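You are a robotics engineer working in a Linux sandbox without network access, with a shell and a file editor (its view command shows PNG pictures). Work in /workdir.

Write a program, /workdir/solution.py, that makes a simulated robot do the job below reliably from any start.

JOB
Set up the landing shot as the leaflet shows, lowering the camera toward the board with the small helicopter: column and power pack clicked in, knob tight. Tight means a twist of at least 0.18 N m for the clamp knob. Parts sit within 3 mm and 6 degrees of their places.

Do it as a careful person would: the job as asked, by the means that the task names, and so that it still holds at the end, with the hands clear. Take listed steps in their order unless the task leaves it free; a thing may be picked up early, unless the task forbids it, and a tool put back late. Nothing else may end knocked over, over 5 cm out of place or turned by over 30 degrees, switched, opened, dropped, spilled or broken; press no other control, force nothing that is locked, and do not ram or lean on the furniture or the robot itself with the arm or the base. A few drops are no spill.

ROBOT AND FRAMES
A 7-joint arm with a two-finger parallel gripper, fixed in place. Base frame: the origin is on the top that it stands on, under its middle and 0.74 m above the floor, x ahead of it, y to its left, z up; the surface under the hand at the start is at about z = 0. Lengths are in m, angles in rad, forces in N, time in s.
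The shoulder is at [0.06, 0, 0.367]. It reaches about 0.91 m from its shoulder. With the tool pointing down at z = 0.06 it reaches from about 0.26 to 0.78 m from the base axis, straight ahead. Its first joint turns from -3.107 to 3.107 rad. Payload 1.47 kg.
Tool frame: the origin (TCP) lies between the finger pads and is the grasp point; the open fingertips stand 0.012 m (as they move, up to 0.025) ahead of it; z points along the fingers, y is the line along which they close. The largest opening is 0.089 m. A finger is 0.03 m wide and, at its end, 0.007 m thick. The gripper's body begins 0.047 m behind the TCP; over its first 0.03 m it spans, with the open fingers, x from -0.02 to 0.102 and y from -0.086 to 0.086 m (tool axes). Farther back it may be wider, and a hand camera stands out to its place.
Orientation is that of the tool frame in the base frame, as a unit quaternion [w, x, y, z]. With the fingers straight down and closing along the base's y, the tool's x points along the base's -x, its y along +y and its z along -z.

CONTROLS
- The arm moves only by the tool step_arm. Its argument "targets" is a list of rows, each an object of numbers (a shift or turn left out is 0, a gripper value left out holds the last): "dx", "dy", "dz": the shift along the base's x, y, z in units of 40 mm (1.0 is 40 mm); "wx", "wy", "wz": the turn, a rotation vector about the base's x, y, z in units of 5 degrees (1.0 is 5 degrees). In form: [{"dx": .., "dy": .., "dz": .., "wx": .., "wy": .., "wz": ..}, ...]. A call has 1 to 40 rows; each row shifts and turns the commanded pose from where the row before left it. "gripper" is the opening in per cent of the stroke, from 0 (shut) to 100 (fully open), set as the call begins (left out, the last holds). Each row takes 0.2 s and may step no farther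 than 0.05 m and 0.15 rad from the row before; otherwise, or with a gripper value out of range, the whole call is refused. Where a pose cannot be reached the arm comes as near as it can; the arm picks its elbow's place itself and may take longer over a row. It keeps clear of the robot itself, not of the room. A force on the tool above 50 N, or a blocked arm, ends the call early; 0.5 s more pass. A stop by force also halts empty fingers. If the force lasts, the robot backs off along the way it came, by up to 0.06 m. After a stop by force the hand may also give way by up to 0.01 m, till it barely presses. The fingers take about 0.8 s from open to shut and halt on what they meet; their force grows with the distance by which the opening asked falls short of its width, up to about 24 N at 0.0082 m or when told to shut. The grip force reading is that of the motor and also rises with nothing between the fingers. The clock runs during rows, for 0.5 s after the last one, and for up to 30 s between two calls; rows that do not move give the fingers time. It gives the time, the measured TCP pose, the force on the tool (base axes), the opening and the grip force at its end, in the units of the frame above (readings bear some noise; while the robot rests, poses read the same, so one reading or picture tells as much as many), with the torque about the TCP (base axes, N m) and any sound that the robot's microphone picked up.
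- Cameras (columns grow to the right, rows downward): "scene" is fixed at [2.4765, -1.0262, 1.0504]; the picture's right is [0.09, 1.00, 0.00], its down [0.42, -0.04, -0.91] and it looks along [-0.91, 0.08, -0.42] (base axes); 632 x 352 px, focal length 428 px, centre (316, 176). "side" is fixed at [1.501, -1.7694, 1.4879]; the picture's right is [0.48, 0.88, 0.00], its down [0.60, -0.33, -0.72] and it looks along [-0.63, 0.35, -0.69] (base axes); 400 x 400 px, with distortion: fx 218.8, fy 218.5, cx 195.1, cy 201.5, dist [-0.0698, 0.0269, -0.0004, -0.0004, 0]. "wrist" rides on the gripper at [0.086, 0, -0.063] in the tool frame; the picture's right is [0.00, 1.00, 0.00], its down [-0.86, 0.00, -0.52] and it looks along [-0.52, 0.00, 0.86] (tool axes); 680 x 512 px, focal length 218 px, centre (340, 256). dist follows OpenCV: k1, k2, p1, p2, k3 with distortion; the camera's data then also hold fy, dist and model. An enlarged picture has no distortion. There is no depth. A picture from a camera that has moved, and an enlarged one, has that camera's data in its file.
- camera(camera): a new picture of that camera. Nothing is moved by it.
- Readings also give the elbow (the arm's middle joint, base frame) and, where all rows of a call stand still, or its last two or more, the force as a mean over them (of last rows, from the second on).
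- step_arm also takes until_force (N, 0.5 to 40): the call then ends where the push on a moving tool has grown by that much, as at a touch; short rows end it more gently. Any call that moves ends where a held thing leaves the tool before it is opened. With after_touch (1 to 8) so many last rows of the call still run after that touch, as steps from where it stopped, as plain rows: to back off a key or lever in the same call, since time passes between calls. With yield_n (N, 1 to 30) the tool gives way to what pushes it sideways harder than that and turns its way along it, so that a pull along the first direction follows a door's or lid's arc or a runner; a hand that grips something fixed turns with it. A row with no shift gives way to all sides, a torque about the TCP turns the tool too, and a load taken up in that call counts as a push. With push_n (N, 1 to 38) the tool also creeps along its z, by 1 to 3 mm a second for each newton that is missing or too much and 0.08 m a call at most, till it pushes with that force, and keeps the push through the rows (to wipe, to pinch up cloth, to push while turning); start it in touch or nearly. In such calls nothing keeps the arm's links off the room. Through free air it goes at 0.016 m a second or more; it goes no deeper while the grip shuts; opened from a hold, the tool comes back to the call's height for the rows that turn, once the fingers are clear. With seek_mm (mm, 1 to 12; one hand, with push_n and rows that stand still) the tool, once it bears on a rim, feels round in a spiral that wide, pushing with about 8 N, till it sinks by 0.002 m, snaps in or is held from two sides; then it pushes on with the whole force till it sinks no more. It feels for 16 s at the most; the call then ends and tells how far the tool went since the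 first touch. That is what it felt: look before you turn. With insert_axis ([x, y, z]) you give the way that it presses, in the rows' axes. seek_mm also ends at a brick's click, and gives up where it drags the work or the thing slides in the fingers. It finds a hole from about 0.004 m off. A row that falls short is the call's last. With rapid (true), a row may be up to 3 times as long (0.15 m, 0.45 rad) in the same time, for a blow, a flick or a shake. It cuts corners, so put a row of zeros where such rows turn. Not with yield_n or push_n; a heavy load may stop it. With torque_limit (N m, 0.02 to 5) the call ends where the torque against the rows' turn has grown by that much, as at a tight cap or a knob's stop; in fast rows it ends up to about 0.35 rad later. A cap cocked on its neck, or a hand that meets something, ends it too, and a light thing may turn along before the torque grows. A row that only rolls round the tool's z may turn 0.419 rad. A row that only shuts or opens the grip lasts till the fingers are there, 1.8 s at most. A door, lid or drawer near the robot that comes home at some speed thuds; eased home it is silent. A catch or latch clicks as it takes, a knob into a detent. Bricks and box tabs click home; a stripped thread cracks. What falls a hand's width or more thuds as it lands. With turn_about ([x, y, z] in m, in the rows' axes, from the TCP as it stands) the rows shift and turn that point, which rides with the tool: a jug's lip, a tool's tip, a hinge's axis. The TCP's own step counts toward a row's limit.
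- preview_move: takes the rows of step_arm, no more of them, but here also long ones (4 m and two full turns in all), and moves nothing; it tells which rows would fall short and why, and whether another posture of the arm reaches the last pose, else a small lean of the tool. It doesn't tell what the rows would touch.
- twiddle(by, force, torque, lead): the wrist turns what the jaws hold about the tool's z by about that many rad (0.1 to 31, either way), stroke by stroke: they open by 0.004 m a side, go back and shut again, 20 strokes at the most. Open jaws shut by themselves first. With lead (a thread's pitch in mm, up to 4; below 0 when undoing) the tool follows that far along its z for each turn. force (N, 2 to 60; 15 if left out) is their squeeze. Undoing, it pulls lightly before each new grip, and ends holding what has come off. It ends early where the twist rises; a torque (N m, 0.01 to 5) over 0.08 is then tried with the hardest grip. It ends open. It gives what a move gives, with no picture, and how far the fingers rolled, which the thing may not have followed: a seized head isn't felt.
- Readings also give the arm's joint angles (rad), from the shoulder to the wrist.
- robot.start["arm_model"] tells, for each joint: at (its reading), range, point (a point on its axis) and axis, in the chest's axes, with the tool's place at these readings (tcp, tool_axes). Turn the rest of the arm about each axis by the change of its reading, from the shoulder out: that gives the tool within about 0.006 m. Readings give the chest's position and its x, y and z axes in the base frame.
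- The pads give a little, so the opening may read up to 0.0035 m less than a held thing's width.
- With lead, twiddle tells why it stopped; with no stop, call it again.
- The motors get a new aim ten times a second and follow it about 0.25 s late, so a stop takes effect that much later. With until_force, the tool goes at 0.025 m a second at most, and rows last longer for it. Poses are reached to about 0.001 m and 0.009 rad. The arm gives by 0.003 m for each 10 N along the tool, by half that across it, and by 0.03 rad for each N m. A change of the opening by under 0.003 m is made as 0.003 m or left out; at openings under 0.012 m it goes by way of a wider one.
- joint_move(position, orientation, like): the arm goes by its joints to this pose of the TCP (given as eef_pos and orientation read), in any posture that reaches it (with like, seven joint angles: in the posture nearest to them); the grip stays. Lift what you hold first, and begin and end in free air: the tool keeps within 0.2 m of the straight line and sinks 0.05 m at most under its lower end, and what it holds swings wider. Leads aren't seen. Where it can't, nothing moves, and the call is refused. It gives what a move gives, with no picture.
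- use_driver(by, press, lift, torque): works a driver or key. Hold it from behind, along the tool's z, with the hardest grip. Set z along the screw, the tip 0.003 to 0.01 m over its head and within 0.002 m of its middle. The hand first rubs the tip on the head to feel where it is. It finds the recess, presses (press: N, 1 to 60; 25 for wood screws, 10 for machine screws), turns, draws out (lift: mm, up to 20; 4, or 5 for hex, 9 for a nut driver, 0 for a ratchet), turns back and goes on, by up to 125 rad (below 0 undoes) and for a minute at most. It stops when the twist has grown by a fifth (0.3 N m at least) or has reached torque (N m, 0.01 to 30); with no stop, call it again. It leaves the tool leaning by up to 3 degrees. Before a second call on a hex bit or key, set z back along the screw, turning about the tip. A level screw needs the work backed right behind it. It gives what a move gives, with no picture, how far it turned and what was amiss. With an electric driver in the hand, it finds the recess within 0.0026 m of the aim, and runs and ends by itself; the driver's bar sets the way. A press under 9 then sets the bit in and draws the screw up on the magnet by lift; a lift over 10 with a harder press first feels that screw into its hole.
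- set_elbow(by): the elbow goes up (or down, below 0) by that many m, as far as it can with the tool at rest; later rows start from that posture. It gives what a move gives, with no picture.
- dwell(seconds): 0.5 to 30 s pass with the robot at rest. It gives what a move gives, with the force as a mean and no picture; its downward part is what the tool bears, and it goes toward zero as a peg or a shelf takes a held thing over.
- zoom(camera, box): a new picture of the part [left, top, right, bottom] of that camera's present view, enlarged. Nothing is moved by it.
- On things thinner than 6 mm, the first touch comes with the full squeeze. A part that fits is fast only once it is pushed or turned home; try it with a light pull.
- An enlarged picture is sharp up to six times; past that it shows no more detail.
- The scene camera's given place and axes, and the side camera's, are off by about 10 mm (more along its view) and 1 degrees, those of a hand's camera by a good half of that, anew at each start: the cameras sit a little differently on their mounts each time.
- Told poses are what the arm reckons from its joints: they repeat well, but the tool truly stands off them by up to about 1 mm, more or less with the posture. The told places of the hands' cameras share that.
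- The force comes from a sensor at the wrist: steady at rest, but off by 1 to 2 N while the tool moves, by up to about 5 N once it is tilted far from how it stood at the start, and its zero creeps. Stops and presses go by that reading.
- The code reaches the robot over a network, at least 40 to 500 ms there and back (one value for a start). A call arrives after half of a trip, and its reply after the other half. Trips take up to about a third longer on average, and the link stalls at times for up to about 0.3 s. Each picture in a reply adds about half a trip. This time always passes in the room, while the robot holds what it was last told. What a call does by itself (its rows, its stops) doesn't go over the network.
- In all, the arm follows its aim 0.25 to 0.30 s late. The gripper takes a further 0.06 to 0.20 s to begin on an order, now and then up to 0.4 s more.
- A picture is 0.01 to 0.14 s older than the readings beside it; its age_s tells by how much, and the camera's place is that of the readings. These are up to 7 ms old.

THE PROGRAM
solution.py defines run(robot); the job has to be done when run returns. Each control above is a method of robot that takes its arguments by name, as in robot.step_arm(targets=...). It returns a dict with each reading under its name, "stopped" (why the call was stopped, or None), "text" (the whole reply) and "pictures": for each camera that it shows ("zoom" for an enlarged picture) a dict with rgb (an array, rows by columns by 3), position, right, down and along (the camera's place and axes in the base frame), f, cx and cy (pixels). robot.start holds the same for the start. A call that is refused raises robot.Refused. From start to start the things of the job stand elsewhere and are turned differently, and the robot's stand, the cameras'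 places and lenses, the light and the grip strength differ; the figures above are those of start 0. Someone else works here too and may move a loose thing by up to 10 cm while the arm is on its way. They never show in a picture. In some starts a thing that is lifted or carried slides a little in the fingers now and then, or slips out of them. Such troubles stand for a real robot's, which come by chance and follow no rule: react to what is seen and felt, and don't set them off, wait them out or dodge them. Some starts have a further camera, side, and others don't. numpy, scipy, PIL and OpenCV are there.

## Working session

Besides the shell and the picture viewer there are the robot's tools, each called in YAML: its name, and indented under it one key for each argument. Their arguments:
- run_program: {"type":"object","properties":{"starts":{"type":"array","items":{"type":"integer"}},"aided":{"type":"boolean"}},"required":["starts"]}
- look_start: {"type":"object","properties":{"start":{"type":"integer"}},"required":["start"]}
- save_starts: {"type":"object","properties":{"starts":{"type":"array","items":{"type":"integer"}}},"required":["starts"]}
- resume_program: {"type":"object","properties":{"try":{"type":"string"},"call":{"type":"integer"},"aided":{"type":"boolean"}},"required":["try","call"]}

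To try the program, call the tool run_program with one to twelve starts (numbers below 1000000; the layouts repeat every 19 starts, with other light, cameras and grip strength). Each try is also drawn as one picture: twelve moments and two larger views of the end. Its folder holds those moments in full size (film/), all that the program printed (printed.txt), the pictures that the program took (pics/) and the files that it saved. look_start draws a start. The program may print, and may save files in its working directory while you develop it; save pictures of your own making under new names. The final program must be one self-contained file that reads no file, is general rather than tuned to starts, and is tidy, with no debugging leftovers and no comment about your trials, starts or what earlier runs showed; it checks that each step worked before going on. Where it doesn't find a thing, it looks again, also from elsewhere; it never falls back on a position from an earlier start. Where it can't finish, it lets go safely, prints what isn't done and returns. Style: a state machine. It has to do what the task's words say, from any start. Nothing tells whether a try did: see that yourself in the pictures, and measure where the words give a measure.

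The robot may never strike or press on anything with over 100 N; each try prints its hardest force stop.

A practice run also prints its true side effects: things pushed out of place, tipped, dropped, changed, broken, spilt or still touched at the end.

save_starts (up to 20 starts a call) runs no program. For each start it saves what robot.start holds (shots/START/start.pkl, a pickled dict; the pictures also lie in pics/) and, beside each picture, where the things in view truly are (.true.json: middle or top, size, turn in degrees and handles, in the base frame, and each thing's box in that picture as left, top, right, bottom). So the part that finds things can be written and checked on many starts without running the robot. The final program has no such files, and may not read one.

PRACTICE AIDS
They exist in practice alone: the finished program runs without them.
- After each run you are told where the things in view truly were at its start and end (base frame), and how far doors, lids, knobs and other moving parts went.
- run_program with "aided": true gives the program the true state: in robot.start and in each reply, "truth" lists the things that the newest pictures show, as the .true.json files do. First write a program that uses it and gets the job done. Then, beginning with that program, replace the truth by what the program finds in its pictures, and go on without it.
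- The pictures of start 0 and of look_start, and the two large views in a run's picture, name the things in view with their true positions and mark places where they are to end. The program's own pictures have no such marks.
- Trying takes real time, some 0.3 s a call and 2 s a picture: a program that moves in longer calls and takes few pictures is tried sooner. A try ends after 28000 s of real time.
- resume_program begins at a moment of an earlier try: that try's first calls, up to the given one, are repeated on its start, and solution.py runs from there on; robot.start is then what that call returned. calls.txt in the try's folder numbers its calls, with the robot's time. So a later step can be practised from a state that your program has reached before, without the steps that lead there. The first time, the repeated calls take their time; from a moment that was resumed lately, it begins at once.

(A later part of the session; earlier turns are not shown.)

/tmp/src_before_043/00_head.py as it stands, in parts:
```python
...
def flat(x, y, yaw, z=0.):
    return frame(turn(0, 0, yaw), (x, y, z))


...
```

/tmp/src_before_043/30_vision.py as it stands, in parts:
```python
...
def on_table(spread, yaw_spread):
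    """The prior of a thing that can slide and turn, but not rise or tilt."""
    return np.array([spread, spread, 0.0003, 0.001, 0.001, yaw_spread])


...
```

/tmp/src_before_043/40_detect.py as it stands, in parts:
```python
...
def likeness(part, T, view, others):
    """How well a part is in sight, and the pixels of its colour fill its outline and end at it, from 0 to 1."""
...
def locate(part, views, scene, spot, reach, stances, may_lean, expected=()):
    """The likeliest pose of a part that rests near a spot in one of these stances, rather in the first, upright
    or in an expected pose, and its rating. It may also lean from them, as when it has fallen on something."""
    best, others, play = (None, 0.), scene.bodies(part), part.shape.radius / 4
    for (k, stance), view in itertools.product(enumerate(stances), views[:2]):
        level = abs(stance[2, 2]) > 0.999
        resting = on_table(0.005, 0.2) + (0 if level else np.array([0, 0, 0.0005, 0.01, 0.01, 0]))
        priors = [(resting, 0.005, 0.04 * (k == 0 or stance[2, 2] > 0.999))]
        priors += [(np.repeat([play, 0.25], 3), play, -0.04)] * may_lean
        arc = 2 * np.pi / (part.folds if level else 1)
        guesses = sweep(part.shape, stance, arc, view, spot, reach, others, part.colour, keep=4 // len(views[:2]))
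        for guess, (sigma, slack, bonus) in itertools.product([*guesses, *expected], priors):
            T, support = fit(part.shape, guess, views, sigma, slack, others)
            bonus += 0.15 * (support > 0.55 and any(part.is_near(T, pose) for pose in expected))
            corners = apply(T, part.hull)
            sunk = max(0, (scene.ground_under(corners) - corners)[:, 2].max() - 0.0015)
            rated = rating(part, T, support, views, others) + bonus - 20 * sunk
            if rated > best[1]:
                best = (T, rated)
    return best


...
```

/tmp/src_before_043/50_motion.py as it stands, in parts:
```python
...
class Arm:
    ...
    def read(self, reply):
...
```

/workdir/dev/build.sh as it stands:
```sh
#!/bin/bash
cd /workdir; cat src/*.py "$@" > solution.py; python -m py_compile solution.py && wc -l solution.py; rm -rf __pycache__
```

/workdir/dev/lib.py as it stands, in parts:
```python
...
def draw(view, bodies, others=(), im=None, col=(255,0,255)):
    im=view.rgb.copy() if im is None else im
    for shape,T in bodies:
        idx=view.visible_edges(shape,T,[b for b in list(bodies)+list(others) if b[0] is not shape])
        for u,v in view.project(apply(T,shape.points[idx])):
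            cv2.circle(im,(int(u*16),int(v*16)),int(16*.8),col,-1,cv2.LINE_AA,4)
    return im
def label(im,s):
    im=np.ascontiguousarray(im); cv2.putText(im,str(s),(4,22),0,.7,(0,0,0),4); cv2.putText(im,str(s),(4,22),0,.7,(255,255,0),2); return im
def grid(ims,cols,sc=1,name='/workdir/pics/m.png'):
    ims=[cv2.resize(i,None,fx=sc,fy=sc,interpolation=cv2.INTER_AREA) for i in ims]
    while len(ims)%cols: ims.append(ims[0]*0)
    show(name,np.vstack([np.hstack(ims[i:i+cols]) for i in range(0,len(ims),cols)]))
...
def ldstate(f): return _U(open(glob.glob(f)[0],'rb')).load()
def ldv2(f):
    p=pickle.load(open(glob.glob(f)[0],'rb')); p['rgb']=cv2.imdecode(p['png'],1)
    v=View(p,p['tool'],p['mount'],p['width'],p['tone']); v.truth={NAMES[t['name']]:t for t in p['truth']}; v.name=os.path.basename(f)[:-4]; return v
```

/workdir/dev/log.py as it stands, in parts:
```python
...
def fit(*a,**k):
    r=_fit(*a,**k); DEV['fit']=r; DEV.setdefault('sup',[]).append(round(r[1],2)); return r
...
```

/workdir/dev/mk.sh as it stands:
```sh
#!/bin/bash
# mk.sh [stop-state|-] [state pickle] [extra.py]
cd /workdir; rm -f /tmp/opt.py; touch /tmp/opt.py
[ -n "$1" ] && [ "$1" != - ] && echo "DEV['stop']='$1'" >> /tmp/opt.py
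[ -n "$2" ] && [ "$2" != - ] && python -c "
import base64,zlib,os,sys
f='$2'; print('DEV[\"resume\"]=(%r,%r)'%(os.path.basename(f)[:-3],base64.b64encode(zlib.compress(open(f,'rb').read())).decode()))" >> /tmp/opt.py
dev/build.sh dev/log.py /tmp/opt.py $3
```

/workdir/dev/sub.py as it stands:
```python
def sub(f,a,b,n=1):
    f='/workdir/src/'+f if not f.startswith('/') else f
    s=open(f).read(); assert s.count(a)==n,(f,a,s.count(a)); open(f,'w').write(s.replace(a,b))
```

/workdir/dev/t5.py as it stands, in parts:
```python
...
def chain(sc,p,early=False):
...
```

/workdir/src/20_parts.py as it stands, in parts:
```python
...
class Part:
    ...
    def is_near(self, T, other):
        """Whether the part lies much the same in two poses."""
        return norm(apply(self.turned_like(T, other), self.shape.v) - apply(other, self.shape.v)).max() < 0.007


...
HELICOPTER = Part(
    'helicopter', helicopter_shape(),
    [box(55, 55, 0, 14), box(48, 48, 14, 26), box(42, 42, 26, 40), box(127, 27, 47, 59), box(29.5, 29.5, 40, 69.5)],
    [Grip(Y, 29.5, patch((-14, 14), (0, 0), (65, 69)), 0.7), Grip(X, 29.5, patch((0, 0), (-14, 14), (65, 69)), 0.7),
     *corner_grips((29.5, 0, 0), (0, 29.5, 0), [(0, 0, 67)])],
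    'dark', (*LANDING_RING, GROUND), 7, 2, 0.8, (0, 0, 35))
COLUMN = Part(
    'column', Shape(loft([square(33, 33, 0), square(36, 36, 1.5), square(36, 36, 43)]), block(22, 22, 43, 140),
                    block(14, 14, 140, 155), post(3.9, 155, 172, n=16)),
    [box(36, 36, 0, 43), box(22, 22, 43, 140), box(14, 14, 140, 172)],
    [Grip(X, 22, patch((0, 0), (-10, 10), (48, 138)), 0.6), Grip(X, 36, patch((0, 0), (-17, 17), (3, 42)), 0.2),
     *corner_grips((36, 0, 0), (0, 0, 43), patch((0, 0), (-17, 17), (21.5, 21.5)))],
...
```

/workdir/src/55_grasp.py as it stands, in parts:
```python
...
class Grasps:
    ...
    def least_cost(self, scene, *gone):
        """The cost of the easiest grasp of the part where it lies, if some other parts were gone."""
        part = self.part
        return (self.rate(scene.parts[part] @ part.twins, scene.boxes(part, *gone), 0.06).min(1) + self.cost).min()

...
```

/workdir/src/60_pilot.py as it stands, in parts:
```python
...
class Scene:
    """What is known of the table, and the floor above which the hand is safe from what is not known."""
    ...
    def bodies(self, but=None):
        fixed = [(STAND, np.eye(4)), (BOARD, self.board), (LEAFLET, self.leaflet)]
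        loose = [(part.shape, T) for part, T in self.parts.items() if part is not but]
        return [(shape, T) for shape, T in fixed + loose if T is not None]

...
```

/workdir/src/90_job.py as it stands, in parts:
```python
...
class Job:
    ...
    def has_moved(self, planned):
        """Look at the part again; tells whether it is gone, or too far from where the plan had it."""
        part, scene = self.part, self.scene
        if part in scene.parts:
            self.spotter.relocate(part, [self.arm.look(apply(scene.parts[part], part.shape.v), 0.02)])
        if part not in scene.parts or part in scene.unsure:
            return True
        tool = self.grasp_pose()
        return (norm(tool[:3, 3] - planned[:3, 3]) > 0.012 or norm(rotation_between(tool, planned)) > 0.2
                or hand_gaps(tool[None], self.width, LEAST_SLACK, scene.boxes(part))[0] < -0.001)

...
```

```bash
cd /workdir; head -120 runs/043_start149/trace.txt | cut -c1-220
```

```text
== recover_column t 0 call 189 cpu 9
   #190 step_arm 3 [0 0 0]  -> [631.3 218.2 169.8] F [1.2 0.6 2.1] T [-110.   30.  -80.] w 14.0 
   #191 step_arm 8 [ 0.   0.  87.9]  -> [630.4 217.8 256.8] F [ 0.5  0.4 -3.4] T [-130.   40.  -70.] w 14.0 
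== unload_column t 293.7 call 191 cpu 9
   #192 swing [251.6 499.7 291.8] [1.44, 0.62, 0.04, 1.37, -0.58, 1.68, -0.76] off 0.03
   #193 swing [250.  500.3 256.5] [1.43, 0.65, 0.04, 1.41, -0.58, 1.61, -0.71] off 0.03
   #194 step_arm 40 [  0.    0.  -79.8] {'until_force': 3} -> [250.1 499.8 175.9] F [ 0.   0.2 -3.4] T [-90. -30. -30.] w 14.0 
   #195 step_arm 40 [  0.    0.  -79.8] {'until_force': 3} -> [249.8 499.5 169.8] F [ 0.2  0.5 -3.1] T [-110.  -10.  -60.] w 14.0 stopped in row 6: touch
  left 125.5
   #196 step_arm 1 [0 0 0] {'gripper': 42.23} -> [249.8 499.5 169.8] F [ 0.1  0.4 -1. ] T [-100.  -20.  -50.] w 37.4 
   #197 step_arm 7 [-26.6  26.7  40.1]  -> [222.9 526.5 209.9] F [ 0.   0.4 -0.6] T [-100.  -30.  -40.] w 37.4 
== survey_column t 311.6 call 197 cpu 9
   #198 swing [211.3 560.6 327.7] [1.41, 0.53, -0.01, 1.31, -0.24, 1.48, 1.45] off 0.01
  locate v002_survey_column column 0.79 err [-1.  -0.7 -0.1] 179.1
   #201 swing [271.7 528.9 256.8] [1.15, 0.64, -0.0, 1.31, 0.1, 1.47, 0.59] off 0.0
   #203 swing [357.9 484.8 223.3] [0.86, 0.77, -0.02, 1.25, 0.44, 1.55, -1.37] off 0.02
   #205 swing [349.3 521.9 229. ] [0.89, 0.88, -0.02, 1.07, 0.46, 1.61, 2.37] off 0.0
  locate v005_survey_column column 0.54 err [-0.2 -0.4  0.2] 179.6
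== choose_column t 327.9 call 206 cpu 16
== approach_column t 327.9 call 206 cpu 18
   #207 step_arm 1 [0 0 0] {'gripper': 49.55} -> [349.4 521.9 229. ] F [ 1.1  0.1 -0.2] T [-30. 140.  10.] w 43.6 
   #208 swing [348.9 522.1 309.4] [0.87, 0.84, -0.0, 0.9, 0.46, 1.79, 2.45] off 0.01
   #209 swing [216.5 540.8 259.3] [1.5, 0.86, 0.05, 1.06, -0.58, 1.8, -0.75] off 0.04
   #210 swing [216.4 541.3 224.9] [1.49, 0.9, 0.06, 1.1, -0.58, 1.74, -0.71] off 0.04
  locate v007_approach_column column 0.57 err [-0.4  0.3  0.1] -91.4
== pick_column t 341.1 call 212 cpu 18
   #213 step_arm 6 [   0.4    1.3 -106.4]  -> [217.2 542.1 117.9] F [ 0.2  0.4 -0.4] T [-100.  -20.  -60.] w 43.6 
  locate v008_pick_column column 0.31 err [-0.1 -0.8  0.2] 179.2
   #215 step_arm 1 [0.  0.  7.3]  -> [217.  541.7 125.5] F [ 0.1  0.3 -0.2] T [-70.   0. -30.] w 43.6 
== choose_column t 345.0 call 215 cpu 19
== survey_column t 345.0 call 215 cpu 19
   #216 swing [206.2 573.5 327.4] [1.44, 0.59, -0.03, 1.22, -0.22, 1.51, 1.45] off 0.04
  locate v010_survey_column column 0.78 err [-0.8 -1.  -0.1] 179.2
   #219 swing [271.5 528.5 257.4] [1.15, 0.64, -0.0, 1.32, 0.11, 1.47, 0.6] off 0.01
   #221 swing [357.9 485.2 222.5] [0.86, 0.78, -0.03, 1.25, 0.45, 1.56, -1.37] off 0.02
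   #223 swing [349.  522.1 229.4] [0.89, 0.87, -0.01, 1.07, 0.46, 1.61, 2.37] off 0.0
  locate v013_survey_column column 0.51 err [-0.3 -0.2  0.2] 179.2
== choose_column t 361.4 call 224 cpu 26
== approach_column t 361.4 call 224 cpu 27
   #225 swing [348.9 521.3 310.7] [0.87, 0.84, 0.0, 0.91, 0.46, 1.78, 2.45] off 0.01
   #226 swing [216.3 541.2 259. ] [1.49, 0.87, 0.06, 1.05, -0.58, 1.82, -0.74] off 0.06
   #227 swing [216.5 540.8 223.7] [1.51, 0.9, 0.02, 1.09, -0.55, 1.74, -0.72] off 0.01
  locate v015_approach_column column 0.57 err [-1.2  0.1  0.1] -91.2
== pick_column t 373.5 call 229 cpu 28
   #230 step_arm 6 [  -0.7    0.5 -106.4]  -> [217.  541.4 117.5] F [ 0.3  1.  -0.1] T [-130.   20. -100.] w 43.6 
  locate v016_pick_column column 0.32 err [-0.7 -0.8  0.1] 179.0
   #232 step_arm 1 [0.  0.  7.3]  -> [216.  541.8 124.8] F [ 0.3  0.4 -0.3] T [-80.  20. -50.] w 43.6 
== choose_column t 377.4 call 232 cpu 28
== survey_column t 377.4 call 232 cpu 28
   #233 swing [205.  574.1 327.2] [1.42, 0.59, -0.0, 1.22, -0.23, 1.52, 1.46] off 0.01
  locate v018_survey_column column 0.79 err [-1.2 -0.7 -0.1] 179.2
   #236 swing [271.7 528.1 257.5] [1.15, 0.64, -0.01, 1.32, 0.11, 1.47, 0.59] off 0.01
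   #238 swing [357.5 485.1 222.8] [0.85, 0.78, -0.02, 1.25, 0.44, 1.55, -1.37] off 0.01
   #240 swing [349.  522.1 229.2] [0.89, 0.87, -0.01, 1.07, 0.46, 1.6, 2.37] off 0.01
  locate v021_survey_column column 0.61 err [-0.4 -0.3  0.2] 179.1
== choose_column t 394.0 call 241 cpu 36
== approach_column t 394.0 call 241 cpu 38
   #242 swing [348.9 522.7 310.3] [0.88, 0.84, -0.0, 0.9, 0.46, 1.79, 2.45] off 0.0
   #243 swing [216.4 540.8 258.9] [1.5, 0.86, 0.06, 1.06, -0.58, 1.8, -0.74] off 0.05
   #244 swing [216.7 541.5 224. ] [1.49, 0.9, 0.06, 1.1, -0.58, 1.74, -0.71] off 0.05
  locate v023_approach_column column 0.57 err [ 0.2 -0.   0.1] -91.3
== pick_column t 406.8 call 246 cpu 38
   #247 step_arm 6 [   0.8    0.5 -106.3]  -> [218.5 542.  118.3] F [0.2 0.6 0.1] T [-70.  20. -50.] w 43.6 
  locate v024_pick_column column 0.32 err [-0.3 -0.4  0.2] 179.0
   #249 step_arm 1 [0.  0.  7.1]  -> [217.2 541.6 124.5] F [ 0.2  0.4 -0.4] T [-80. -20. -50.] w 43.6 
== choose_column t 410.6 call 249 cpu 39
== survey_column t 410.6 call 249 cpu 39
   #250 swing [206.3 573.5 327.4] [1.42, 0.59, -0.01, 1.21, -0.24, 1.52, 1.45] off 0.01
  locate v026_survey_column column 0.78 err [-0.9 -0.6 -0.1] 179.3
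   #253 swing [271.5 528.6 256.6] [1.15, 0.64, -0.01, 1.32, 0.11, 1.47, 0.6] off 0.01
   #255 swing [357.7 485.3 223.8] [0.85, 0.77, -0.02, 1.25, 0.45, 1.55, -1.37] off 0.01
   #257 swing [349.6 522.1 229.2] [0.9, 0.88, -0.04, 1.06, 0.48, 1.62, 2.36] off 0.02
  locate v029_survey_column column 0.61 err [-0.4 -0.3  0.3] 179.2
== choose_column t 427.1 call 258 cpu 47
== approach_column t 427.1 call 258 cpu 48
   #259 swing [348.9 521.7 309.7] [0.88, 0.84, -0.03, 0.9, 0.48, 1.79, 2.44] off 0.01
   #260 swing [216.  541.1 259. ] [1.5, 0.86, 0.05, 1.06, -0.57, 1.81, -0.74] off 0.04
   #261 swing [217.  540.8 224.8] [1.49, 0.9, 0.06, 1.1, -0.57, 1.74, -0.7] off 0.05
  locate v031_approach_column column 0.58 err [-0.1 -0.2  0.3] -91.2
== pick_column t 440.2 call 263 cpu 49
   #264 step_arm 6 [   0.5    0.4 -106.3]  -> [217.2 541.7 117.3] F [ 0.5  0.3 -0.5] T [-100.   10.  -70.] w 43.6 
  locate v032_pick_column column 0.33 err [-0.3 -0.4  0.2] 179.2
   #266 step_arm 1 [0.  0.  7.2]  -> [216.9 541.2 124.6] F [ 0.2  0.2 -0.3] T [-70.   0. -40.] w 43.6 
== choose_column t 444.2 call 266 cpu 49
== survey_column t 444.2 call 266 cpu 49
   #267 swing [205.7 573.2 327.4] [1.44, 0.58, -0.03, 1.23, -0.23, 1.51, 1.45] off 0.03
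  locate v034_survey_column column 0.78 err [-0.7 -0.5 -0.1] 179.2
   #270 swing [271.8 528.8 256.7] [1.15, 0.64, -0.0, 1.31, 0.11, 1.47, 0.59] off 0.0
   #272 swing [358.7 486.  223. ] [0.85, 0.78, -0.02, 1.24, 0.44, 1.56, -1.36] off 0.01
   #274 swing [349.4 522.7 229.4] [0.91, 0.88, -0.04, 1.06, 0.48, 1.62, 2.36] off 0.03
  locate v037_survey_column column 0.59 err [-0.1 -0.2  0.3] 179.2
== choose_column t 460.8 call 275 cpu 57
== approach_column t 460.8 call 275 cpu 59
   #276 swing [349.4 523.3 309.7] [0.89, 0.85, -0.03, 0.88, 0.48, 1.8, 2.44] off 0.0
   #277 swing [216.8 541.6 259.2] [1.51, 0.87, 0.03, 1.05, -0.56, 1.81, -0.76] off 0.02
   #278 swing [216.8 541.2 224.3] [1.51, 0.9, 0.04, 1.09, -0.56, 1.74, -0.71] off 0.02
  locate v039_approach_column column 0.57 err [-0.3 -0.1  0.3] -91.5
== pick_column t 473.8 call 280 cpu 60
   #281 step_arm 6 [   0.2    0.4 -106.3]  -> [216.8 541.7 117.7] F [ 0.4  0.3 -0.4] T [-70.  10. -60.] w 43.6 
  locate v040_pick_column column 0.32 err [-0.6 -0.7  0.3] 179.0
   #283 step_arm 1 [0.  0.  7.2]  -> [217.2 541.4 125.3] F [ 0.2  0.3 -0.5] T [-100.  -30.  -50.] w 43.6 
== choose_column t 477.9 call 283 cpu 60
== survey_column t 477.9 call 283 cpu 60
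   #284 swing [205.9 573.1 328. ] [1.44, 0.58, -0.03, 1.22, -0.23, 1.52, 1.45] off 0.03
  locate v042_survey_column column 0.79 err [-1.  -0.5 -0. ] 179.2
   #287 swing [271.9 529.  257.1] [1.15, 0.65, -0.0, 1.31, 0.11, 1.48, 0.6] off 0.0
   #289 swing [357.4 485.2 222.7] [0.86, 0.78, -0.02, 1.25, 0.45, 1.55, -1.37] off 0.02
   #291 swing [349.4 522.3 228.9] [0.9, 0.88, -0.03, 1.06, 0.47, 1.61, 2.37] off 0.02
  locate v045_survey_column column 0.61 err [-0.2 -0.5  0.1] 179.1
== choose_column t 494.8 call 292 cpu 68
== approach_column t 494.8 call 292 cpu 69
   #293 swing [349.  522.1 308.3] [0.88, 0.84, -0.02, 0.9, 0.47, 1.79, 2.45] off 0.01
   #294 swing [216.8 540.8 258.2] [1.51, 0.86, 0.03, 1.06, -0.56, 1.8, -0.75] off 0.03
   #295 swing [217.3 541.  223.5] [1.5, 0.9, 0.04, 1.1, -0.56, 1.74, -0.71] off 0.03
  locate v047_approach_column column 0.57 err [ 0.1 -0.5  0.1] -91.3
== pick_column t 507.7 call 297 cpu 70
   #298 step_arm 6 [   0.4    0.2 -106.4]  -> [217.3 541.1 117.5] F [ 0.2  0.6 -0.1] T [-90. -10. -60.] w 43.6 
  locate v048_pick_column column 0.32 err [-0.4 -0.7  0.4] 179.5
   #300 step_arm 1 [0.  0.  7.3]  -> [217.5 540.5 124.3] F [ 0.2  0.4 -0.4] T [-80. -20. -50.] w 43.6 
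== choose_column t 511.7 call 300 cpu 70
```

```bash
cd /workdir; cat > /tmp/a.py <<'E'
exec(open('dev/lib.py').read())
s=ldstate('runs/043_start149/s212_pick*'); sc=Scene(); vars(sc).update(s['scene']); T=sc.parts[COLUMN]
ims=[]
for f in ['v005','v007','v008']:
    v=ldv2('runs/043_start149/'+f+'*.pkl'); o=sc.bodies(COLUMN)
    T2,sup=fit(COLUMN.shape,T,[v],on_table(.005,.2),.005,o); print(sup,likeness(COLUMN,T2,v,o))
    ims.append(label(draw(v,[(COLUMN.shape,T2)]),f)); ims.append(np.dstack([v.colours['pale']*255]*3).astype(np.uint8))
grid(ims,2,.6)
E
python /tmp/a.py
```

```text
0.6928437255730899 0.5026426098049936
0.7601594973569339 0.4937683922778867
0.7971976416401542 0.14967542282990076
```

View /workdir/pics/m.png

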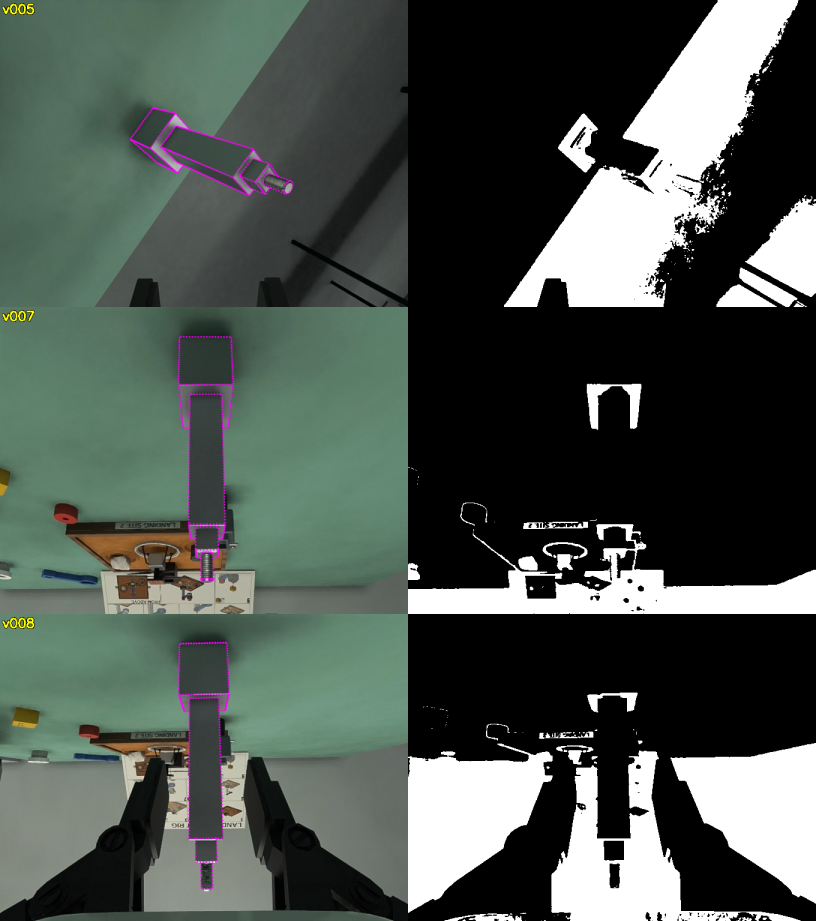

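```bash
cd /workdir; cat > /tmp/e.py <<'E'
exec(open('dev/sub.py').read())
sub('40_detect.py','''            bonus += 0.15 * (support > 0.55 and any(part.is_near(T, pose) for pose in expected))
''','''            bonus += (support - 0.4) * (support > 0.55 and any(part.is_near(T, pose) for pose in expected))
''')
sub('90_job.py','''        if part not in scene.parts or part in scene.unsure:
            return True
''','''        if part not in scene.parts or part in scene.unsure:
            self.grasps[part].shunned += [planned] * (self.tries[part] > 2)
            return True
''')
E
python /tmp/e.py; grep -h "locate v[0-9]*_\(approach\|pick\)" runs/03[5-7]*/trace.txt runs/04[0-2]*/trace.txt | python -c "
import sys,re,collections,numpy as np
D=collections.defaultdict(list)
for l in sys.stdin:
    m=re.match(r'\s*locate (\S+) (.*?) (-?[\d.]+) err \[(.*?)\]',l)
    if m and np.abs(np.array(m.group(4).split(),float)).max()<4: D[m.group(2)].append(float(m.group(3)))
for k,v in D.items(): print(k,len(v),np.sort(v)[:10],np.median(v))
"; dev/mk.sh approach_bracket runs/043_start149/s206_choose_column.pk
```

```text
black boulder 134 [0.69 0.76 0.77 0.79 0.8  0.8  0.81 0.84 0.84 0.85] 1.01
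white boulder 198 [0.43 0.43 0.43 0.43 0.45 0.45 0.45 0.46 0.46 0.48] 0.93
helicopter 161 [0.59 0.6  0.6  0.64 0.7  0.7  0.73 0.73 0.73 0.73] 0.88
column 172 [0.28 0.29 0.29 0.31 0.31 0.31 0.31 0.31 0.31 0.31] 0.92
bracket 147 [0.81 0.83 0.88 0.89 0.89 0.9  0.91 0.91 0.91 0.91] 0.97
knob 164 [0.81 0.81 0.82 0.82 0.82 0.83 0.85 0.86 0.87 0.87] 1.02
lamp 113 [0.73 0.77 0.78 0.8  0.81 0.81 0.84 0.84 0.85 0.85] 0.98
camera 119 [0.56 0.57 0.58 0.58 0.58 0.58 0.66 0.68 0.71 0.71] 0.82
power pack 131 [0.84 0.91 0.92 0.95 0.97 1.02 1.05 1.06 1.13 1.15] 1.38
2170 solution.py
```

resume_program:
  try: "043_start149"
  call: 206
  aided: true

```text
start 149: the program ran to its end; ended at 414 s after 44 calls; force stops 0; side effects: none; picture: runs/044_start149/film.png
truly, at the start (base frame, m): black boulder middle [0.602, 0.305, 0.015], turned -141.0 degrees; white boulder middle [0.601, 0.472, 0.015], turned -70.0 degrees; small helicopter middle [0.756, 0.347, 0.035], turned -97.0 degrees; camera bracket middle [0.38, -0.193, 0.009], turned 93.0 degrees; ring lamp middle [0.214, -0.205, 0.017], turned -113.0 degrees; descent camera middle [0.393, 0.38, 0.038], turned -38.0 degrees; column middle [0.656, 0.247, 0.086], turned -151.0 degrees; clamp knob middle [0.247, 0.199, 0.009], turned 49.0 degrees
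truly, at the end (base frame, m): black boulder middle [0.471, 0.26, 0.033], turned -136.0 degrees; white boulder middle [0.387, 0.096, 0.033], turned -137.0 degrees; small helicopter middle [0.421, 0.187, 0.053], turned 45.0 degrees; camera bracket middle [0.38, -0.193, 0.009], turned 93.0 degrees; ring lamp middle [0.214, -0.205, 0.017], turned -113.0 degrees; descent camera middle [0.393, 0.38, 0.038], turned -38.0 degrees; column middle [0.495, 0.113, 0.104], turned 135.0 degrees; camera rig leaflet middle [0.639, -0.014, 0.133], turned -137.0 degrees
halted
end t 413.4 calls 250 cpu 19 troubles 1
```

```bash
cd /workdir; ls runs/042_start153/s2[12]*survey* runs/042_start155/s*survey* runs/042_start156/s*survey*cam* runs/042_start148/s*survey* | head -40; dev/mk.sh approach_lamp runs/042_start153/s220_survey_knob.pk
```

```text
runs/042_start148/s014_survey_.pk
runs/042_start148/s130_survey_column.pk
runs/042_start148/s197_survey_bracket.pk
runs/042_start148/s364_survey_camera.pk
runs/042_start148/s673_survey_helicopter.pk
runs/042_start148/s785_survey_helicopter.pk
runs/042_start148/s799_survey_helicopter.pk
runs/042_start153/s220_survey_knob.pk
runs/042_start155/s015_survey_.pk
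runs/042_start155/s084_survey_white-boulder.pk
runs/042_start155/s168_survey_helicopter.pk
runs/042_start155/s178_survey_helicopter.pk
runs/042_start155/s186_survey_helicopter.pk
runs/042_start155/s194_survey_helicopter.pk
runs/042_start155/s202_survey_helicopter.pk
runs/042_start155/s210_survey_helicopter.pk
runs/042_start155/s218_survey_helicopter.pk
runs/042_start155/s226_survey_helicopter.pk
runs/042_start155/s234_survey_helicopter.pk
runs/042_start155/s242_survey_helicopter.pk
runs/042_start155/s250_survey_helicopter.pk
runs/042_start155/s258_survey_helicopter.pk
runs/042_start156/s473_survey_camera.pk
runs/042_start156/s484_survey_camera.pk
runs/042_start156/s493_survey_camera.pk
runs/042_start156/s500_survey_camera.pk
runs/042_start156/s508_survey_camera.pk
runs/042_start156/s516_survey_camera.pk
runs/042_start156/s524_survey_camera.pk
runs/042_start156/s532_survey_camera.pk
runs/042_start156/s540_survey_camera.pk
runs/042_start156/s548_survey_camera.pk
runs/042_start156/s556_survey_camera.pk
runs/042_start156/s564_survey_camera.pk
2170 solution.py
```

resume_program:
  try: "042_start153"
  call: 220
  aided: true

```text
start 153: the program ran to its end; ended at 692 s after 96 calls; force stops 1, the hardest at 50 N; side effects: none; picture: runs/045_start153/film.png
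truly, at the start (base frame, m): black boulder middle [0.238, 0.651, 0.015], turned -82.0 degrees; white boulder middle [0.068, 0.678, 0.015], turned -50.0 degrees; small helicopter middle [0.314, 0.625, 0.035], turned 100.0 degrees; camera bracket middle [0.365, 0.145, 0.009], turned -6.0 degrees; ring lamp middle [0.271, 0.205, 0.017], turned -102.0 degrees; descent camera middle [0.089, 0.302, 0.038], turned -51.0 degrees; column middle [0.098, 0.536, 0.015], turned 54.0 degrees; clamp knob middle [0.235, 0.031, 0.009], turned -118.0 degrees
truly, at the end (base frame, m): black boulder middle [0.249, 0.518, 0.033], turned -92.0 degrees; white boulder middle [0.305, 0.342, 0.033], turned -91.0 degrees; small helicopter middle [0.264, 0.43, 0.053], turned 90.0 degrees; camera bracket middle [0.311, 0.431, 0.167], turned -90.0 degrees; ring lamp middle [0.271, 0.205, 0.017], turned -102.0 degrees; descent camera middle [0.089, 0.302, 0.038], turned -51.0 degrees; column middle [0.37, 0.43, 0.104], turned -90.0 degrees; clamp knob middle [0.37, 0.43, 0.185], turned -42.0 degrees; camera rig leaflet middle [0.542, 0.511, 0.133], turned -97.0 degrees
halted
end t 692.1 calls 316 cpu 37 troubles 2
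```

```bash
cd /workdir; grep -v "swing\|step_arm" runs/045_start153/trace.txt | cut -c1-170 | head -90
```

```text
== survey_knob t 0 call 220 cpu 10
  locate v002_survey_knob knob 0.97 err [-0.1 -0.4  0. ] tilt 180/180
  locate v005_survey_knob knob 0.86 err [ 0.4 -0.1  0.4] tilt 180/180
== choose_knob t 384.3 call 230 cpu 13
== approach_knob t 384.3 call 230 cpu 17
  locate v007_approach_knob knob 1.32 err [0.2 0.3 0.2] tilt 180/180
== pick_knob t 395.2 call 234 cpu 17
  locate v008_pick_knob knob 1.41 err [-0.6  0.2 -0.1] tilt 180/180
== carry_knob t 404.5 call 241 cpu 18
  held v009_carry_knob sup 0.92 0.92 2 change [0.  0.1 0.5] [ 0.  -0.3  0. ] err [-0.8  0.3  1.2] 
== set_down_knob t 408.6 call 243 cpu 18
  held v010_set_down_knob sup 0.9 0.9 2 change [ 0. -0. -0.] [-0. -0. -0.] err [ 0.   1.1 -0.9] 
  left -0.4
== choose_knob t 420.5 call 249 cpu 18
  locate v013_choose_knob knob 0.68 err [ 0.7 -0.3  0.6] tilt 90/90
== approach_knob t 435.9 call 257 cpu 23
  locate v015_approach_knob knob 1.29 err [0.4 1.  0. ] tilt 90/90
== pick_knob t 444.6 call 261 cpu 24
  locate v016_pick_knob knob 1.31 err [ 0.1  0.9 -0.1] tilt 90/90
== carry_knob t 454.2 call 268 cpu 24
  held v017_carry_knob sup 0.83 0.87 2 change [ 0.8 -0.6  1.1] [-1.6 -0.6  0.1] err [-0.3  1.   0.7] 
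== set_down_knob t 460.0 call 273 cpu 25
  held v018_set_down_knob sup 0.91 0.91 2 change [ 0.  -0.   0.1] [-0. -0.  0.] err [ 0.2  0.7 -0.4] 
  left -0.4
== choose_knob t 472.3 call 279 cpu 25
  locate v021_choose_knob knob 0.73 err [-0.2 -0.2  0.1] -108.6
== approach_knob t 483.8 call 287 cpu 28
  locate v023_approach_knob knob 1.38 err [-0.3 -0.   0.2] -179.3
== pick_knob t 489.0 call 290 cpu 29
  locate v024_pick_knob knob 1.32 err [-0.2 -0.2  0.2] -178.9
== carry_knob t 498.0 call 297 cpu 29
  held v025_carry_knob sup 0.83 0.85 2 change [-0.6  0.1 -0.2] [ 0.2 -0.7  0. ] err [-0.5 -0.2 -0.2] 168.1
== align_knob t 502.5 call 300 cpu 29
  held v026_align_knob sup 0.82 0.83 2 change [-0.  -0.1  0.1] [-1.2  0.3 -0. ] err [ 0.3 -0.2  0.2] 168.0
  seat v026_align_knob sup 0.76 change [ 0.2 -0.  -0.4] 0.1
  held v027_align_knob sup 0.83 0.84 2 change [0. 0. 0.] [ 0.  0. -0.] err [ 0.  -0.1  0.5] 168.1
  seat v027_align_knob sup 0.81 change [-0.  -0.2 -0.1] 0.2
== seat_knob t 506.1 call 304 cpu 29
  left 2.9
== tighten_knob t 508.4 call 305 cpu 29
   #306 twiddle 0 [0 0 0] {'by': 20, 'force': 15, 'torque': 0.26, 'lead': 1.25} -> [369.9 430.6 216.2] F [0.5 0.1 0.1] T [-60.  60.  10.] w 47.3 fingers rolled: 19.373 | 
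   #307 twiddle 0 [0 0 0] {'by': 20, 'force': 15, 'torque': 0.26, 'lead': 1.25} -> [369.8 429.6 213.2] F [0.8 0.  0.2] T [ 0. 90. 10.] w 47.3 fingers rolled: 15.708 | str
   #308 twiddle 0 [0 0 0] {'by': 20, 'force': 15, 'torque': 0.26, 'lead': 1.25} -> [369.7 430.2 211.5] F [ 0.9 -0.2  0.3] T [ 10. 130.  10.] w 47.3 fingers rolled: 6.318 
== check_knob t 686.9 call 310 cpu 29
  seat v028_check_knob sup 0.59 change [-0.9  0.2 -0.2] -0.0
  seat v029_check_knob sup 0.86 change [-0.2  0.3  0.1] 0.2
  seat v030_check_knob sup 0.65 change [ 0.4 -0.4 -0.1] -0.1
  seat v031_check_knob sup 0.73 change [ 0.6 -0.3 -0.1] -1.4
  placed bracket 0.79 off [ 0.7 -0.   0.3] [-0.1 -0.  -0.3] err [ 0.3 -0.3  1.4] -0.2 tilt 0
  placed knob 0.82 off [-0.8  0.1 -0.5] [ 0.3 -0.4  0.3] err [-0.8  0.5  1. ] -47.9 tilt 0
== choose_knob t 692.1 call 316 cpu 30
== approach_lamp t 692.1 call 316 cpu 37
```

```bash
cd /workdir; grep -c "its limit" runs/045_start153/trace.txt; dev/mk.sh approach_bracket runs/042_start155/s168_survey_helicopter.pk
```

```text
0
2170 solution.py
```

resume_program:
  try: "042_start155"
  call: 168
  aided: true

```text
start 155: the program ran to its end; ended at 509 s after 91 calls; force stops 0; side effects: none; picture: runs/046_start155/film.png
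truly, at the start (base frame, m): black boulder middle [0.26, 0.067, 0.015], turned -11.0 degrees; white boulder middle [0.226, -0.011, 0.015], turned 47.0 degrees; small helicopter middle [0.249, 0.185, 0.035], turned 97.0 degrees; camera bracket middle [0.676, -0.005, 0.009], turned -169.0 degrees; ring lamp middle [0.696, 0.159, 0.017], turned 142.0 degrees; descent camera middle [0.595, 0.036, 0.038], turned 84.0 degrees; column middle [0.111, 0.277, 0.015], turned -157.0 degrees; clamp knob middle [0.374, -0.013, 0.009], turned -158.0 degrees; power pack middle [0.341, 0.048, 0.01], turned 12.0 degrees; camera rig leaflet middle [0.507, 0.443, 0.133], turned 1.0 degrees
truly, at the end (base frame, m): black boulder middle [0.333, 0.15, 0.033], turned 0.0 degrees; white boulder middle [0.094, -0.073, 0.01], turned -159.0 degrees; small helicopter middle [0.196, 0.182, 0.021], turned 176.0 degrees; camera bracket middle [0.676, -0.005, 0.009], turned -169.0 degrees; ring lamp middle [0.696, 0.159, 0.017], turned 142.0 degrees; descent camera middle [0.595, 0.036, 0.038], turned 84.0 degrees; column middle [0.111, 0.277, 0.015], turned -157.0 degrees; clamp knob middle [0.374, -0.013, 0.009], turned -158.0 degrees; power pack middle [0.341, 0.048, 0.01], turned 12.0 degrees; camera rig leaflet middle [0.507, 0.443, 0.133], turned 1.0 degrees
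choose: no way to grasp the helicopter
choose: no way to grasp the helicopter
choose: no way to grasp the helicopter
choose: no way to grasp the helicopter
choose: no way to grasp the helicopter
choose: no way to grasp the helicopter
choose: no way to grasp the helicopter
choose: no way to grasp the helicopter
choose: no way to grasp the helicopter
choose: no way to grasp the helicopter
choose: no way to grasp the helicopter
Not done: helicopter, column, bracket, knob, lamp, camera, power pack
end t 508.6 calls 259 cpu 135 troubles 13
```

```bash
cd /workdir; grep -v "swing\|step_arm\|  held\|  seat" runs/046_start155/trace.txt | cut -c1-170 | head -70; dev/mk.sh - runs/042_start156/s473_survey_camera.pk
```

```text
== survey_helicopter t 0 call 168 cpu 9
  locate v002_survey_helicopter helicopter 0.67 err [-0.2 -0.4 -0.5] tilt 101/101
  locate v005_survey_helicopter helicopter 0.63 err [ 0.  -0.1  0.2] tilt 101/101
== choose_helicopter t 281.5 call 177 cpu 25
  TROUBLE no way to grasp the helicopter
== recover_helicopter t 281.5 call 177 cpu 25
== survey_helicopter t 293.1 call 178 cpu 25
== choose_helicopter t 293.1 call 178 cpu 25
  locate v008_choose_helicopter helicopter 0.65 err [0.2 0.1 0.6] tilt 101/101
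  TROUBLE no way to grasp the helicopter
== recover_helicopter t 301.6 call 184 cpu 35
== survey_helicopter t 312.4 call 185 cpu 35
== choose_helicopter t 312.4 call 185 cpu 35
  locate v011_choose_helicopter helicopter 0.66 err [0.3 0.4 1. ] tilt 101/101
  TROUBLE no way to grasp the helicopter
== recover_helicopter t 323.2 call 192 cpu 44
== survey_helicopter t 333.7 call 193 cpu 44
== choose_helicopter t 333.7 call 193 cpu 44
  locate v014_choose_helicopter helicopter 0.65 err [0.4 0.3 0.5] tilt 101/101
  TROUBLE no way to grasp the helicopter
== recover_helicopter t 342.5 call 199 cpu 54
== survey_helicopter t 353.3 call 200 cpu 54
== choose_helicopter t 353.3 call 200 cpu 54
  locate v017_choose_helicopter helicopter 0.68 err [0.2 0.3 0.7] tilt 101/101
  TROUBLE no way to grasp the helicopter
== recover_helicopter t 364.1 call 207 cpu 64
== survey_helicopter t 375.1 call 208 cpu 64
== choose_helicopter t 375.1 call 208 cpu 64
  locate v020_choose_helicopter helicopter 0.65 err [0.4 0.  0.6] tilt 101/101
  TROUBLE no way to grasp the helicopter
== recover_helicopter t 383.9 call 214 cpu 74
== survey_helicopter t 394.9 call 215 cpu 74
== choose_helicopter t 394.9 call 215 cpu 74
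  locate v023_choose_helicopter helicopter 0.66 err [0.3 0.3 0.7] tilt 101/101
  TROUBLE no way to grasp the helicopter
== recover_helicopter t 405.8 call 222 cpu 84
== survey_helicopter t 416.4 call 223 cpu 84
== choose_helicopter t 416.4 call 223 cpu 84
  locate v026_choose_helicopter helicopter 0.66 err [0.2 0.1 0.5] tilt 101/101
  TROUBLE no way to grasp the helicopter
== recover_helicopter t 425.1 call 229 cpu 93
== survey_helicopter t 435.2 call 230 cpu 93
== choose_helicopter t 435.2 call 230 cpu 93
  locate v029_choose_helicopter helicopter 0.65 err [0.2 0.1 0.2] tilt 101/101
  TROUBLE no way to grasp the helicopter
== recover_helicopter t 446.0 call 237 cpu 104
== survey_helicopter t 457.6 call 238 cpu 104
== choose_helicopter t 457.6 call 238 cpu 104
  locate v032_choose_helicopter helicopter 0.66 err [0.2 0.1 0.4] tilt 101/101
  TROUBLE no way to grasp the helicopter
== recover_helicopter t 466.4 call 244 cpu 115
== survey_helicopter t 478.1 call 245 cpu 115
== choose_helicopter t 478.1 call 245 cpu 115
  locate v035_choose_helicopter helicopter 0.65 err [0.4 0.3 0.8] tilt 101/101
  TROUBLE no way to grasp the helicopter
== recover_helicopter t 489.0 call 252 cpu 125
== survey_helicopter t 499.8 call 253 cpu 125
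== choose_helicopter t 499.8 call 253 cpu 125
  locate v038_choose_helicopter helicopter 0.65 err [0.1 0.  0.4] tilt 101/101
== give_up_helicopter t 508.6 call 259 cpu 135
2169 solution.py
```

resume_program:
  try: "042_start156"
  call: 473
  aided: true

```text
start 156: the program ran to its end; ended at 2232 s after 483 calls; force stops 0; side effects: none; picture: runs/047_start156/film.png
truly, at the start (base frame, m): black boulder middle [0.25, 0.105, 0.015], turned 46.0 degrees; white boulder middle [0.171, 0.1, 0.015], turned 83.0 degrees; small helicopter middle [0.287, 0.378, 0.035], turned -77.0 degrees; camera bracket middle [0.723, 0.335, 0.009], turned 92.0 degrees; ring lamp middle [0.722, 0.232, 0.017], turned 58.0 degrees; descent camera middle [0.659, 0.07, 0.038], turned -177.0 degrees; column middle [0.198, 0.28, 0.015], turned 10.0 degrees; clamp knob middle [0.65, 0.138, 0.009], turned -96.0 degrees; power pack middle [0.731, 0.412, 0.01], turned -174.0 degrees; camera rig leaflet middle [0.47, 0.564, 0.133], turned 0.0 degrees
truly, at the end (base frame, m): black boulder middle [0.388, 0.239, 0.033], turned -4.0 degrees; white boulder middle [0.558, 0.305, 0.033], turned 2.0 degrees; small helicopter middle [0.471, 0.263, 0.053], turned -168.0 degrees; camera bracket middle [0.608, 0.116, 0.009], turned 43.0 degrees; ring lamp middle [0.924, 0.166, 0.017], turned 79.0 degrees; descent camera middle [0.41, 0.462, 0.04], turned -89.0 degrees; column middle [0.47, 0.37, 0.104], turned -90.0 degrees; clamp knob middle [0.583, 0.365, 0.027], turned 156.0 degrees; power pack middle [0.788, 0.264, 0.01], turned 26.0 degrees
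pick: the arm was stopped: stopped in row 6: the held thing left the tool; the commanded pose is now the measured one
The camera does not show.
The camera does not show.
Not done: camera, power pack
end t 2231.9 calls 956 cpu 838 troubles 7
```

```bash
cd /workdir; grep -v "swing\|step_arm\|  held\|  seat" runs/047_start156/trace.txt | cut -c1-170 | head -70
```

```text
== survey_camera t 0 call 473 cpu 10
  locate v002_survey_camera camera 0.12 err [ 66.7 648.8  -0.5] 71.1
  locate v003_survey_camera camera 0.14 err [-566.8   67.8   -8.2] -39.7
  locate v004_survey_camera camera 0.21 err [-583.6 -108.    -9.6] 17.7
  locate v005_survey_camera power pack 0.7 err [-3.4 -4.9  2.9] tilt 6/90
  locate v006_survey_camera camera 0.31 err [-170.8  207.6   17.5] -67.3
  locate v009_survey_camera power pack 0.81 err [-0.5 -0.4  1.1] tilt 90/90
  locate v011_survey_camera camera 0.32 err [-258.2  190.4   22.1] -59.2
  locate v012_survey_camera camera 0.15 err [221.5 124.4  -0.5] -47.1
  locate v014_survey_camera camera 0.23 err [-812.   260.2   -0.5] -134.1
  locate v015_survey_camera camera 0.15 err [-558.4   52.2   -0.5] 136.5
  locate v016_survey_camera camera 0.64 err [ 1.7 -0.9 -0.5] -179.6
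  locate v019_survey_camera camera 0.27 err [-4.5  4.6 -0.9] 179.5
  locate v021_survey_camera camera 0.25 err [-418.6  626.8   -0.5] 136.3
  locate v023_survey_camera camera 0.16 err [-586.1   -3.    -0.5] -134.1
  locate v024_survey_camera camera 0.12 err [-576.8  -54.9   -0.5] -72.0
  locate v026_survey_camera camera 0.13 err [-552.8 -177.4  -16. ] -45.1
  locate v027_survey_camera camera 0.19 err [243.1 125.   -0.5] -92.4
  locate v028_survey_camera camera 0.17 err [-242.8  204.7    1.9] 155.1
  locate v030_survey_camera camera 0.12 err [-360.2  567.2   -0.5] -133.0
  locate v032_survey_camera camera 0.59 err [-0.8 -0.6 -0.6] -179.2
  locate v035_survey_camera camera 0.41 err [ 0.3 -0.3 -0.3] -179.4
== choose_camera t 1003.3 call 526 cpu 138
== approach_camera t 1003.3 call 526 cpu 140
  locate v037_approach_camera camera 0.27 err [ 0.1 -0.1 -0. ] -179.9
== choose_camera t 1020.0 call 530 cpu 140
== survey_camera t 1020.0 call 530 cpu 140
  locate v039_survey_camera camera 0.66 err [ 0.9 -0.  -0.5] -179.8
  locate v042_survey_camera camera 0.4 err [ 0.4 -0.   0.2] -0.3
== choose_camera t 1037.8 call 539 cpu 158
== approach_camera t 1037.8 call 539 cpu 159
  locate v044_approach_camera camera 0.55 err [0.6 0.5 0.2] 0.5
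== pick_camera t 1052.8 call 542 cpu 160
  locate v045_pick_camera camera 0.54 err [0.2 0.1 0.2] 0.3
== carry_camera t 1063.9 call 549 cpu 160
== align_camera t 1067.8 call 552 cpu 160
== seat_camera t 1071.1 call 556 cpu 161
  left -6.4
== true_up_camera t 1076.4 call 557 cpu 161
== release_camera t 1077.4 call 558 cpu 161
== check_camera t 1080.8 call 560 cpu 161
  placed camera 0.08 LOST
== choose_camera t 1089.5 call 565 cpu 162
== survey_camera t 1089.5 call 565 cpu 162
  locate v052_survey_camera camera 0.7 err [0.2 0.8 0.2] tilt 90/90
  locate v055_survey_camera camera 0.58 err [0.4 0.1 0.7] tilt 88/90
== choose_camera t 1107.4 call 574 cpu 181
== approach_camera t 1107.4 call 574 cpu 182
  locate v057_approach_camera camera 0.82 err [0.6 0.3 0.5] tilt 88/90
== pick_camera t 1129.0 call 579 cpu 183
  locate v058_pick_camera camera 0.81 err [1.3 0.1 0.2] tilt 88/90
  TROUBLE the arm was stopped: stopped in row 6: the held thing left the tool; the commanded pose is now the measured one
== recover_camera t 1141.0 call 587 cpu 183
== survey_camera t 1143.2 call 589 cpu 183
  locate v060_survey_camera camera 0.7 err [-0.1  2.2  4.4] tilt 89/90
  locate v063_survey_camera camera 0.51 err [-0.   0.4  0.9] tilt 89/90
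== choose_camera t 1162.2 call 599 cpu 201
== approach_camera t 1162.2 call 599 cpu 202
  locate v065_approach_camera camera 0.86 err [ 0.6 -0.   1. ] tilt 89/90
== pick_camera t 1185.7 call 605 cpu 203
  locate v066_pick_camera camera 0.83 err [0.7 0.1 1. ] tilt 89/90
== carry_camera t 1197.1 call 612 cpu 204
== align_camera t 1204.1 call 617 cpu 204
== seat_camera t 1207.5 call 621 cpu 205
  left -6.3
== true_up_camera t 1212.8 call 622 cpu 205
== release_camera t 1213.7 call 623 cpu 205
== check_camera t 1217.0 call 625 cpu 205
  placed camera 0.06 LOST
== choose_camera t 1225.0 call 629 cpu 205
```

```bash
cd /workdir; cat > /tmp/a.py <<'E'
exec(open('dev/t5.py').read())
import re
s=ldstate('runs/046_start155/s177_choose*'); sc=Scene(); vars(sc).update(s['scene']); p=HELICOPTER; G=GR[p]
print(G.least_cost(sc), [ (o.name,G.least_cost(sc,o)) for o in sc.parts if o is not p][:9])
print(sc.parts[p]); print([np.round(s[2,:3],2) for s in p.stances]); print([np.round(s[2,:3],2) for s in p.rests])
for k,st in enumerate(p.rests):
    out=''
    for yaw in np.arange(6)*np.pi/3:
        s2=copy.copy(sc); s2.parts=dict(sc.parts); s2.parts[p]=flat(.45,-.15,yaw)@st; G.used.clear(); out+=' |'+chain(s2,p)
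    print(k,out)
D=collections.defaultdict(list)
for f in glob.glob('runs/03[5-7]*/trace.txt')+glob.glob('runs/04[0-2]*/trace.txt'):
    st=''
    for l in open(f):
        if l.startswith('=='): st=l.split()[1]
        if l.startswith('  left') and st.startswith(('seat','set_down')): D[st].append(float(l.split()[1]))
for k,v in sorted(D.items()): print(k,len(v),np.sort(v)[:6],np.median(v))
E
python /tmp/a.py
```

```text
inf [('camera', np.float64(inf)), ('lamp', np.float64(inf)), ('bracket', np.float64(inf)), ('knob', np.float64(inf)), ('power pack', np.float64(inf)), ('column', np.float64(inf)), ('black boulder', np.float64(inf)), ('white boulder', np.float64(inf))]
[[ 0.9971 -0.0157 -0.0742  0.1986]
 [-0.0758 -0.1932 -0.9782  0.2159]
 [ 0.0011  0.981  -0.1938  0.0279]
 [ 0.      0.      0.      1.    ]]
[array([0., 0., 1.]), array([ 0.  ,  0.98, -0.19]), array([-0.,  0., -1.]), array([-0.81,  0.  ,  0.58])]
[array([0., 0., 1.]), array([ 0.  ,  0.98, -0.19]), array([-0.,  0., -1.]), array([-0.81,  0.  ,  0.58]), array([ 0.38,  0.36, -0.85])]
0  | 0>0 | 0>0 | 0>0 | 0>0 | 0>0 | 0>0
1  | 11>90 | 11>90 | 11>90 | 11>90 | 11>90 | 11>90
2  | FAIL | FAIL | FAIL | FAIL | FAIL | FAIL
3  | 24>30 | 24>30 | 24>30 | 39>15 | 24>30 | 24>30
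4  | FAIL | FAIL | FAIL | FAIL | FAIL | FAIL
seat_black-boulder 65 [-0.2 -0.1 -0.1 -0.  -0.  -0. ] 0.3
seat_bracket 55 [-0.6 -0.5 -0.4 -0.3 -0.2 -0.2] 0.4
seat_camera 44 [-0.7 -0.5 -0.4 -0.4 -0.4 -0.3] 0.75
seat_column 59 [0.  0.6 0.6 0.7 0.7 0.8] 4.3
seat_helicopter 61 [-0.1  0.   0.2  0.2  0.4  0.4] 0.7
seat_knob 69 [-5.3 -5.1 -4.8 -4.7 -4.2 -1.1] 3.1
seat_lamp 50 [-0.8 -0.7 -0.5 -0.5 -0.5 -0.4] 0.05
seat_power-pack 44 [0.7 1.  1.  1.1 1.2 1.2] 2.05
seat_white-boulder 83 [-0.3 -0.3 -0.2 -0.2 -0.1 -0.1] 0.7
set_down_bracket 11 [0.1 0.2 0.4 0.7 0.8 0.9] 0.9
set_down_column 15 [0.2 1.  1.  1.1 1.1 1.1] 1.2
set_down_helicopter 12 [-2.1  0.2  0.2  0.4  0.5  2.2] 2.25
set_down_knob 6 [-0.7 -0.4  0.1  0.6  0.6  0.6] 0.35
set_down_power-pack 15 [-4.5 -1.4 -0.   0.9  1.2  1.3] 1.4
set_down_white-boulder 23 [-1.9 -0.3 -0.2 -0.1 -0.1 -0.1] 2.3
```

```bash
cd /workdir; grep -A3 "== seat_knob" runs/03[5-7]*/trace.txt runs/04[0-2]*/trace.txt | grep "left -[4-9]"; ls runs/047_start156/*.pk | wc -l
```

```text
runs/042_start153/trace.txt-  left -5.1
runs/042_start153/trace.txt-  left -5.3
runs/042_start153/trace.txt-  left -4.2
runs/042_start153/trace.txt-  left -4.8
runs/042_start160/trace.txt-  left -4.7
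56
```

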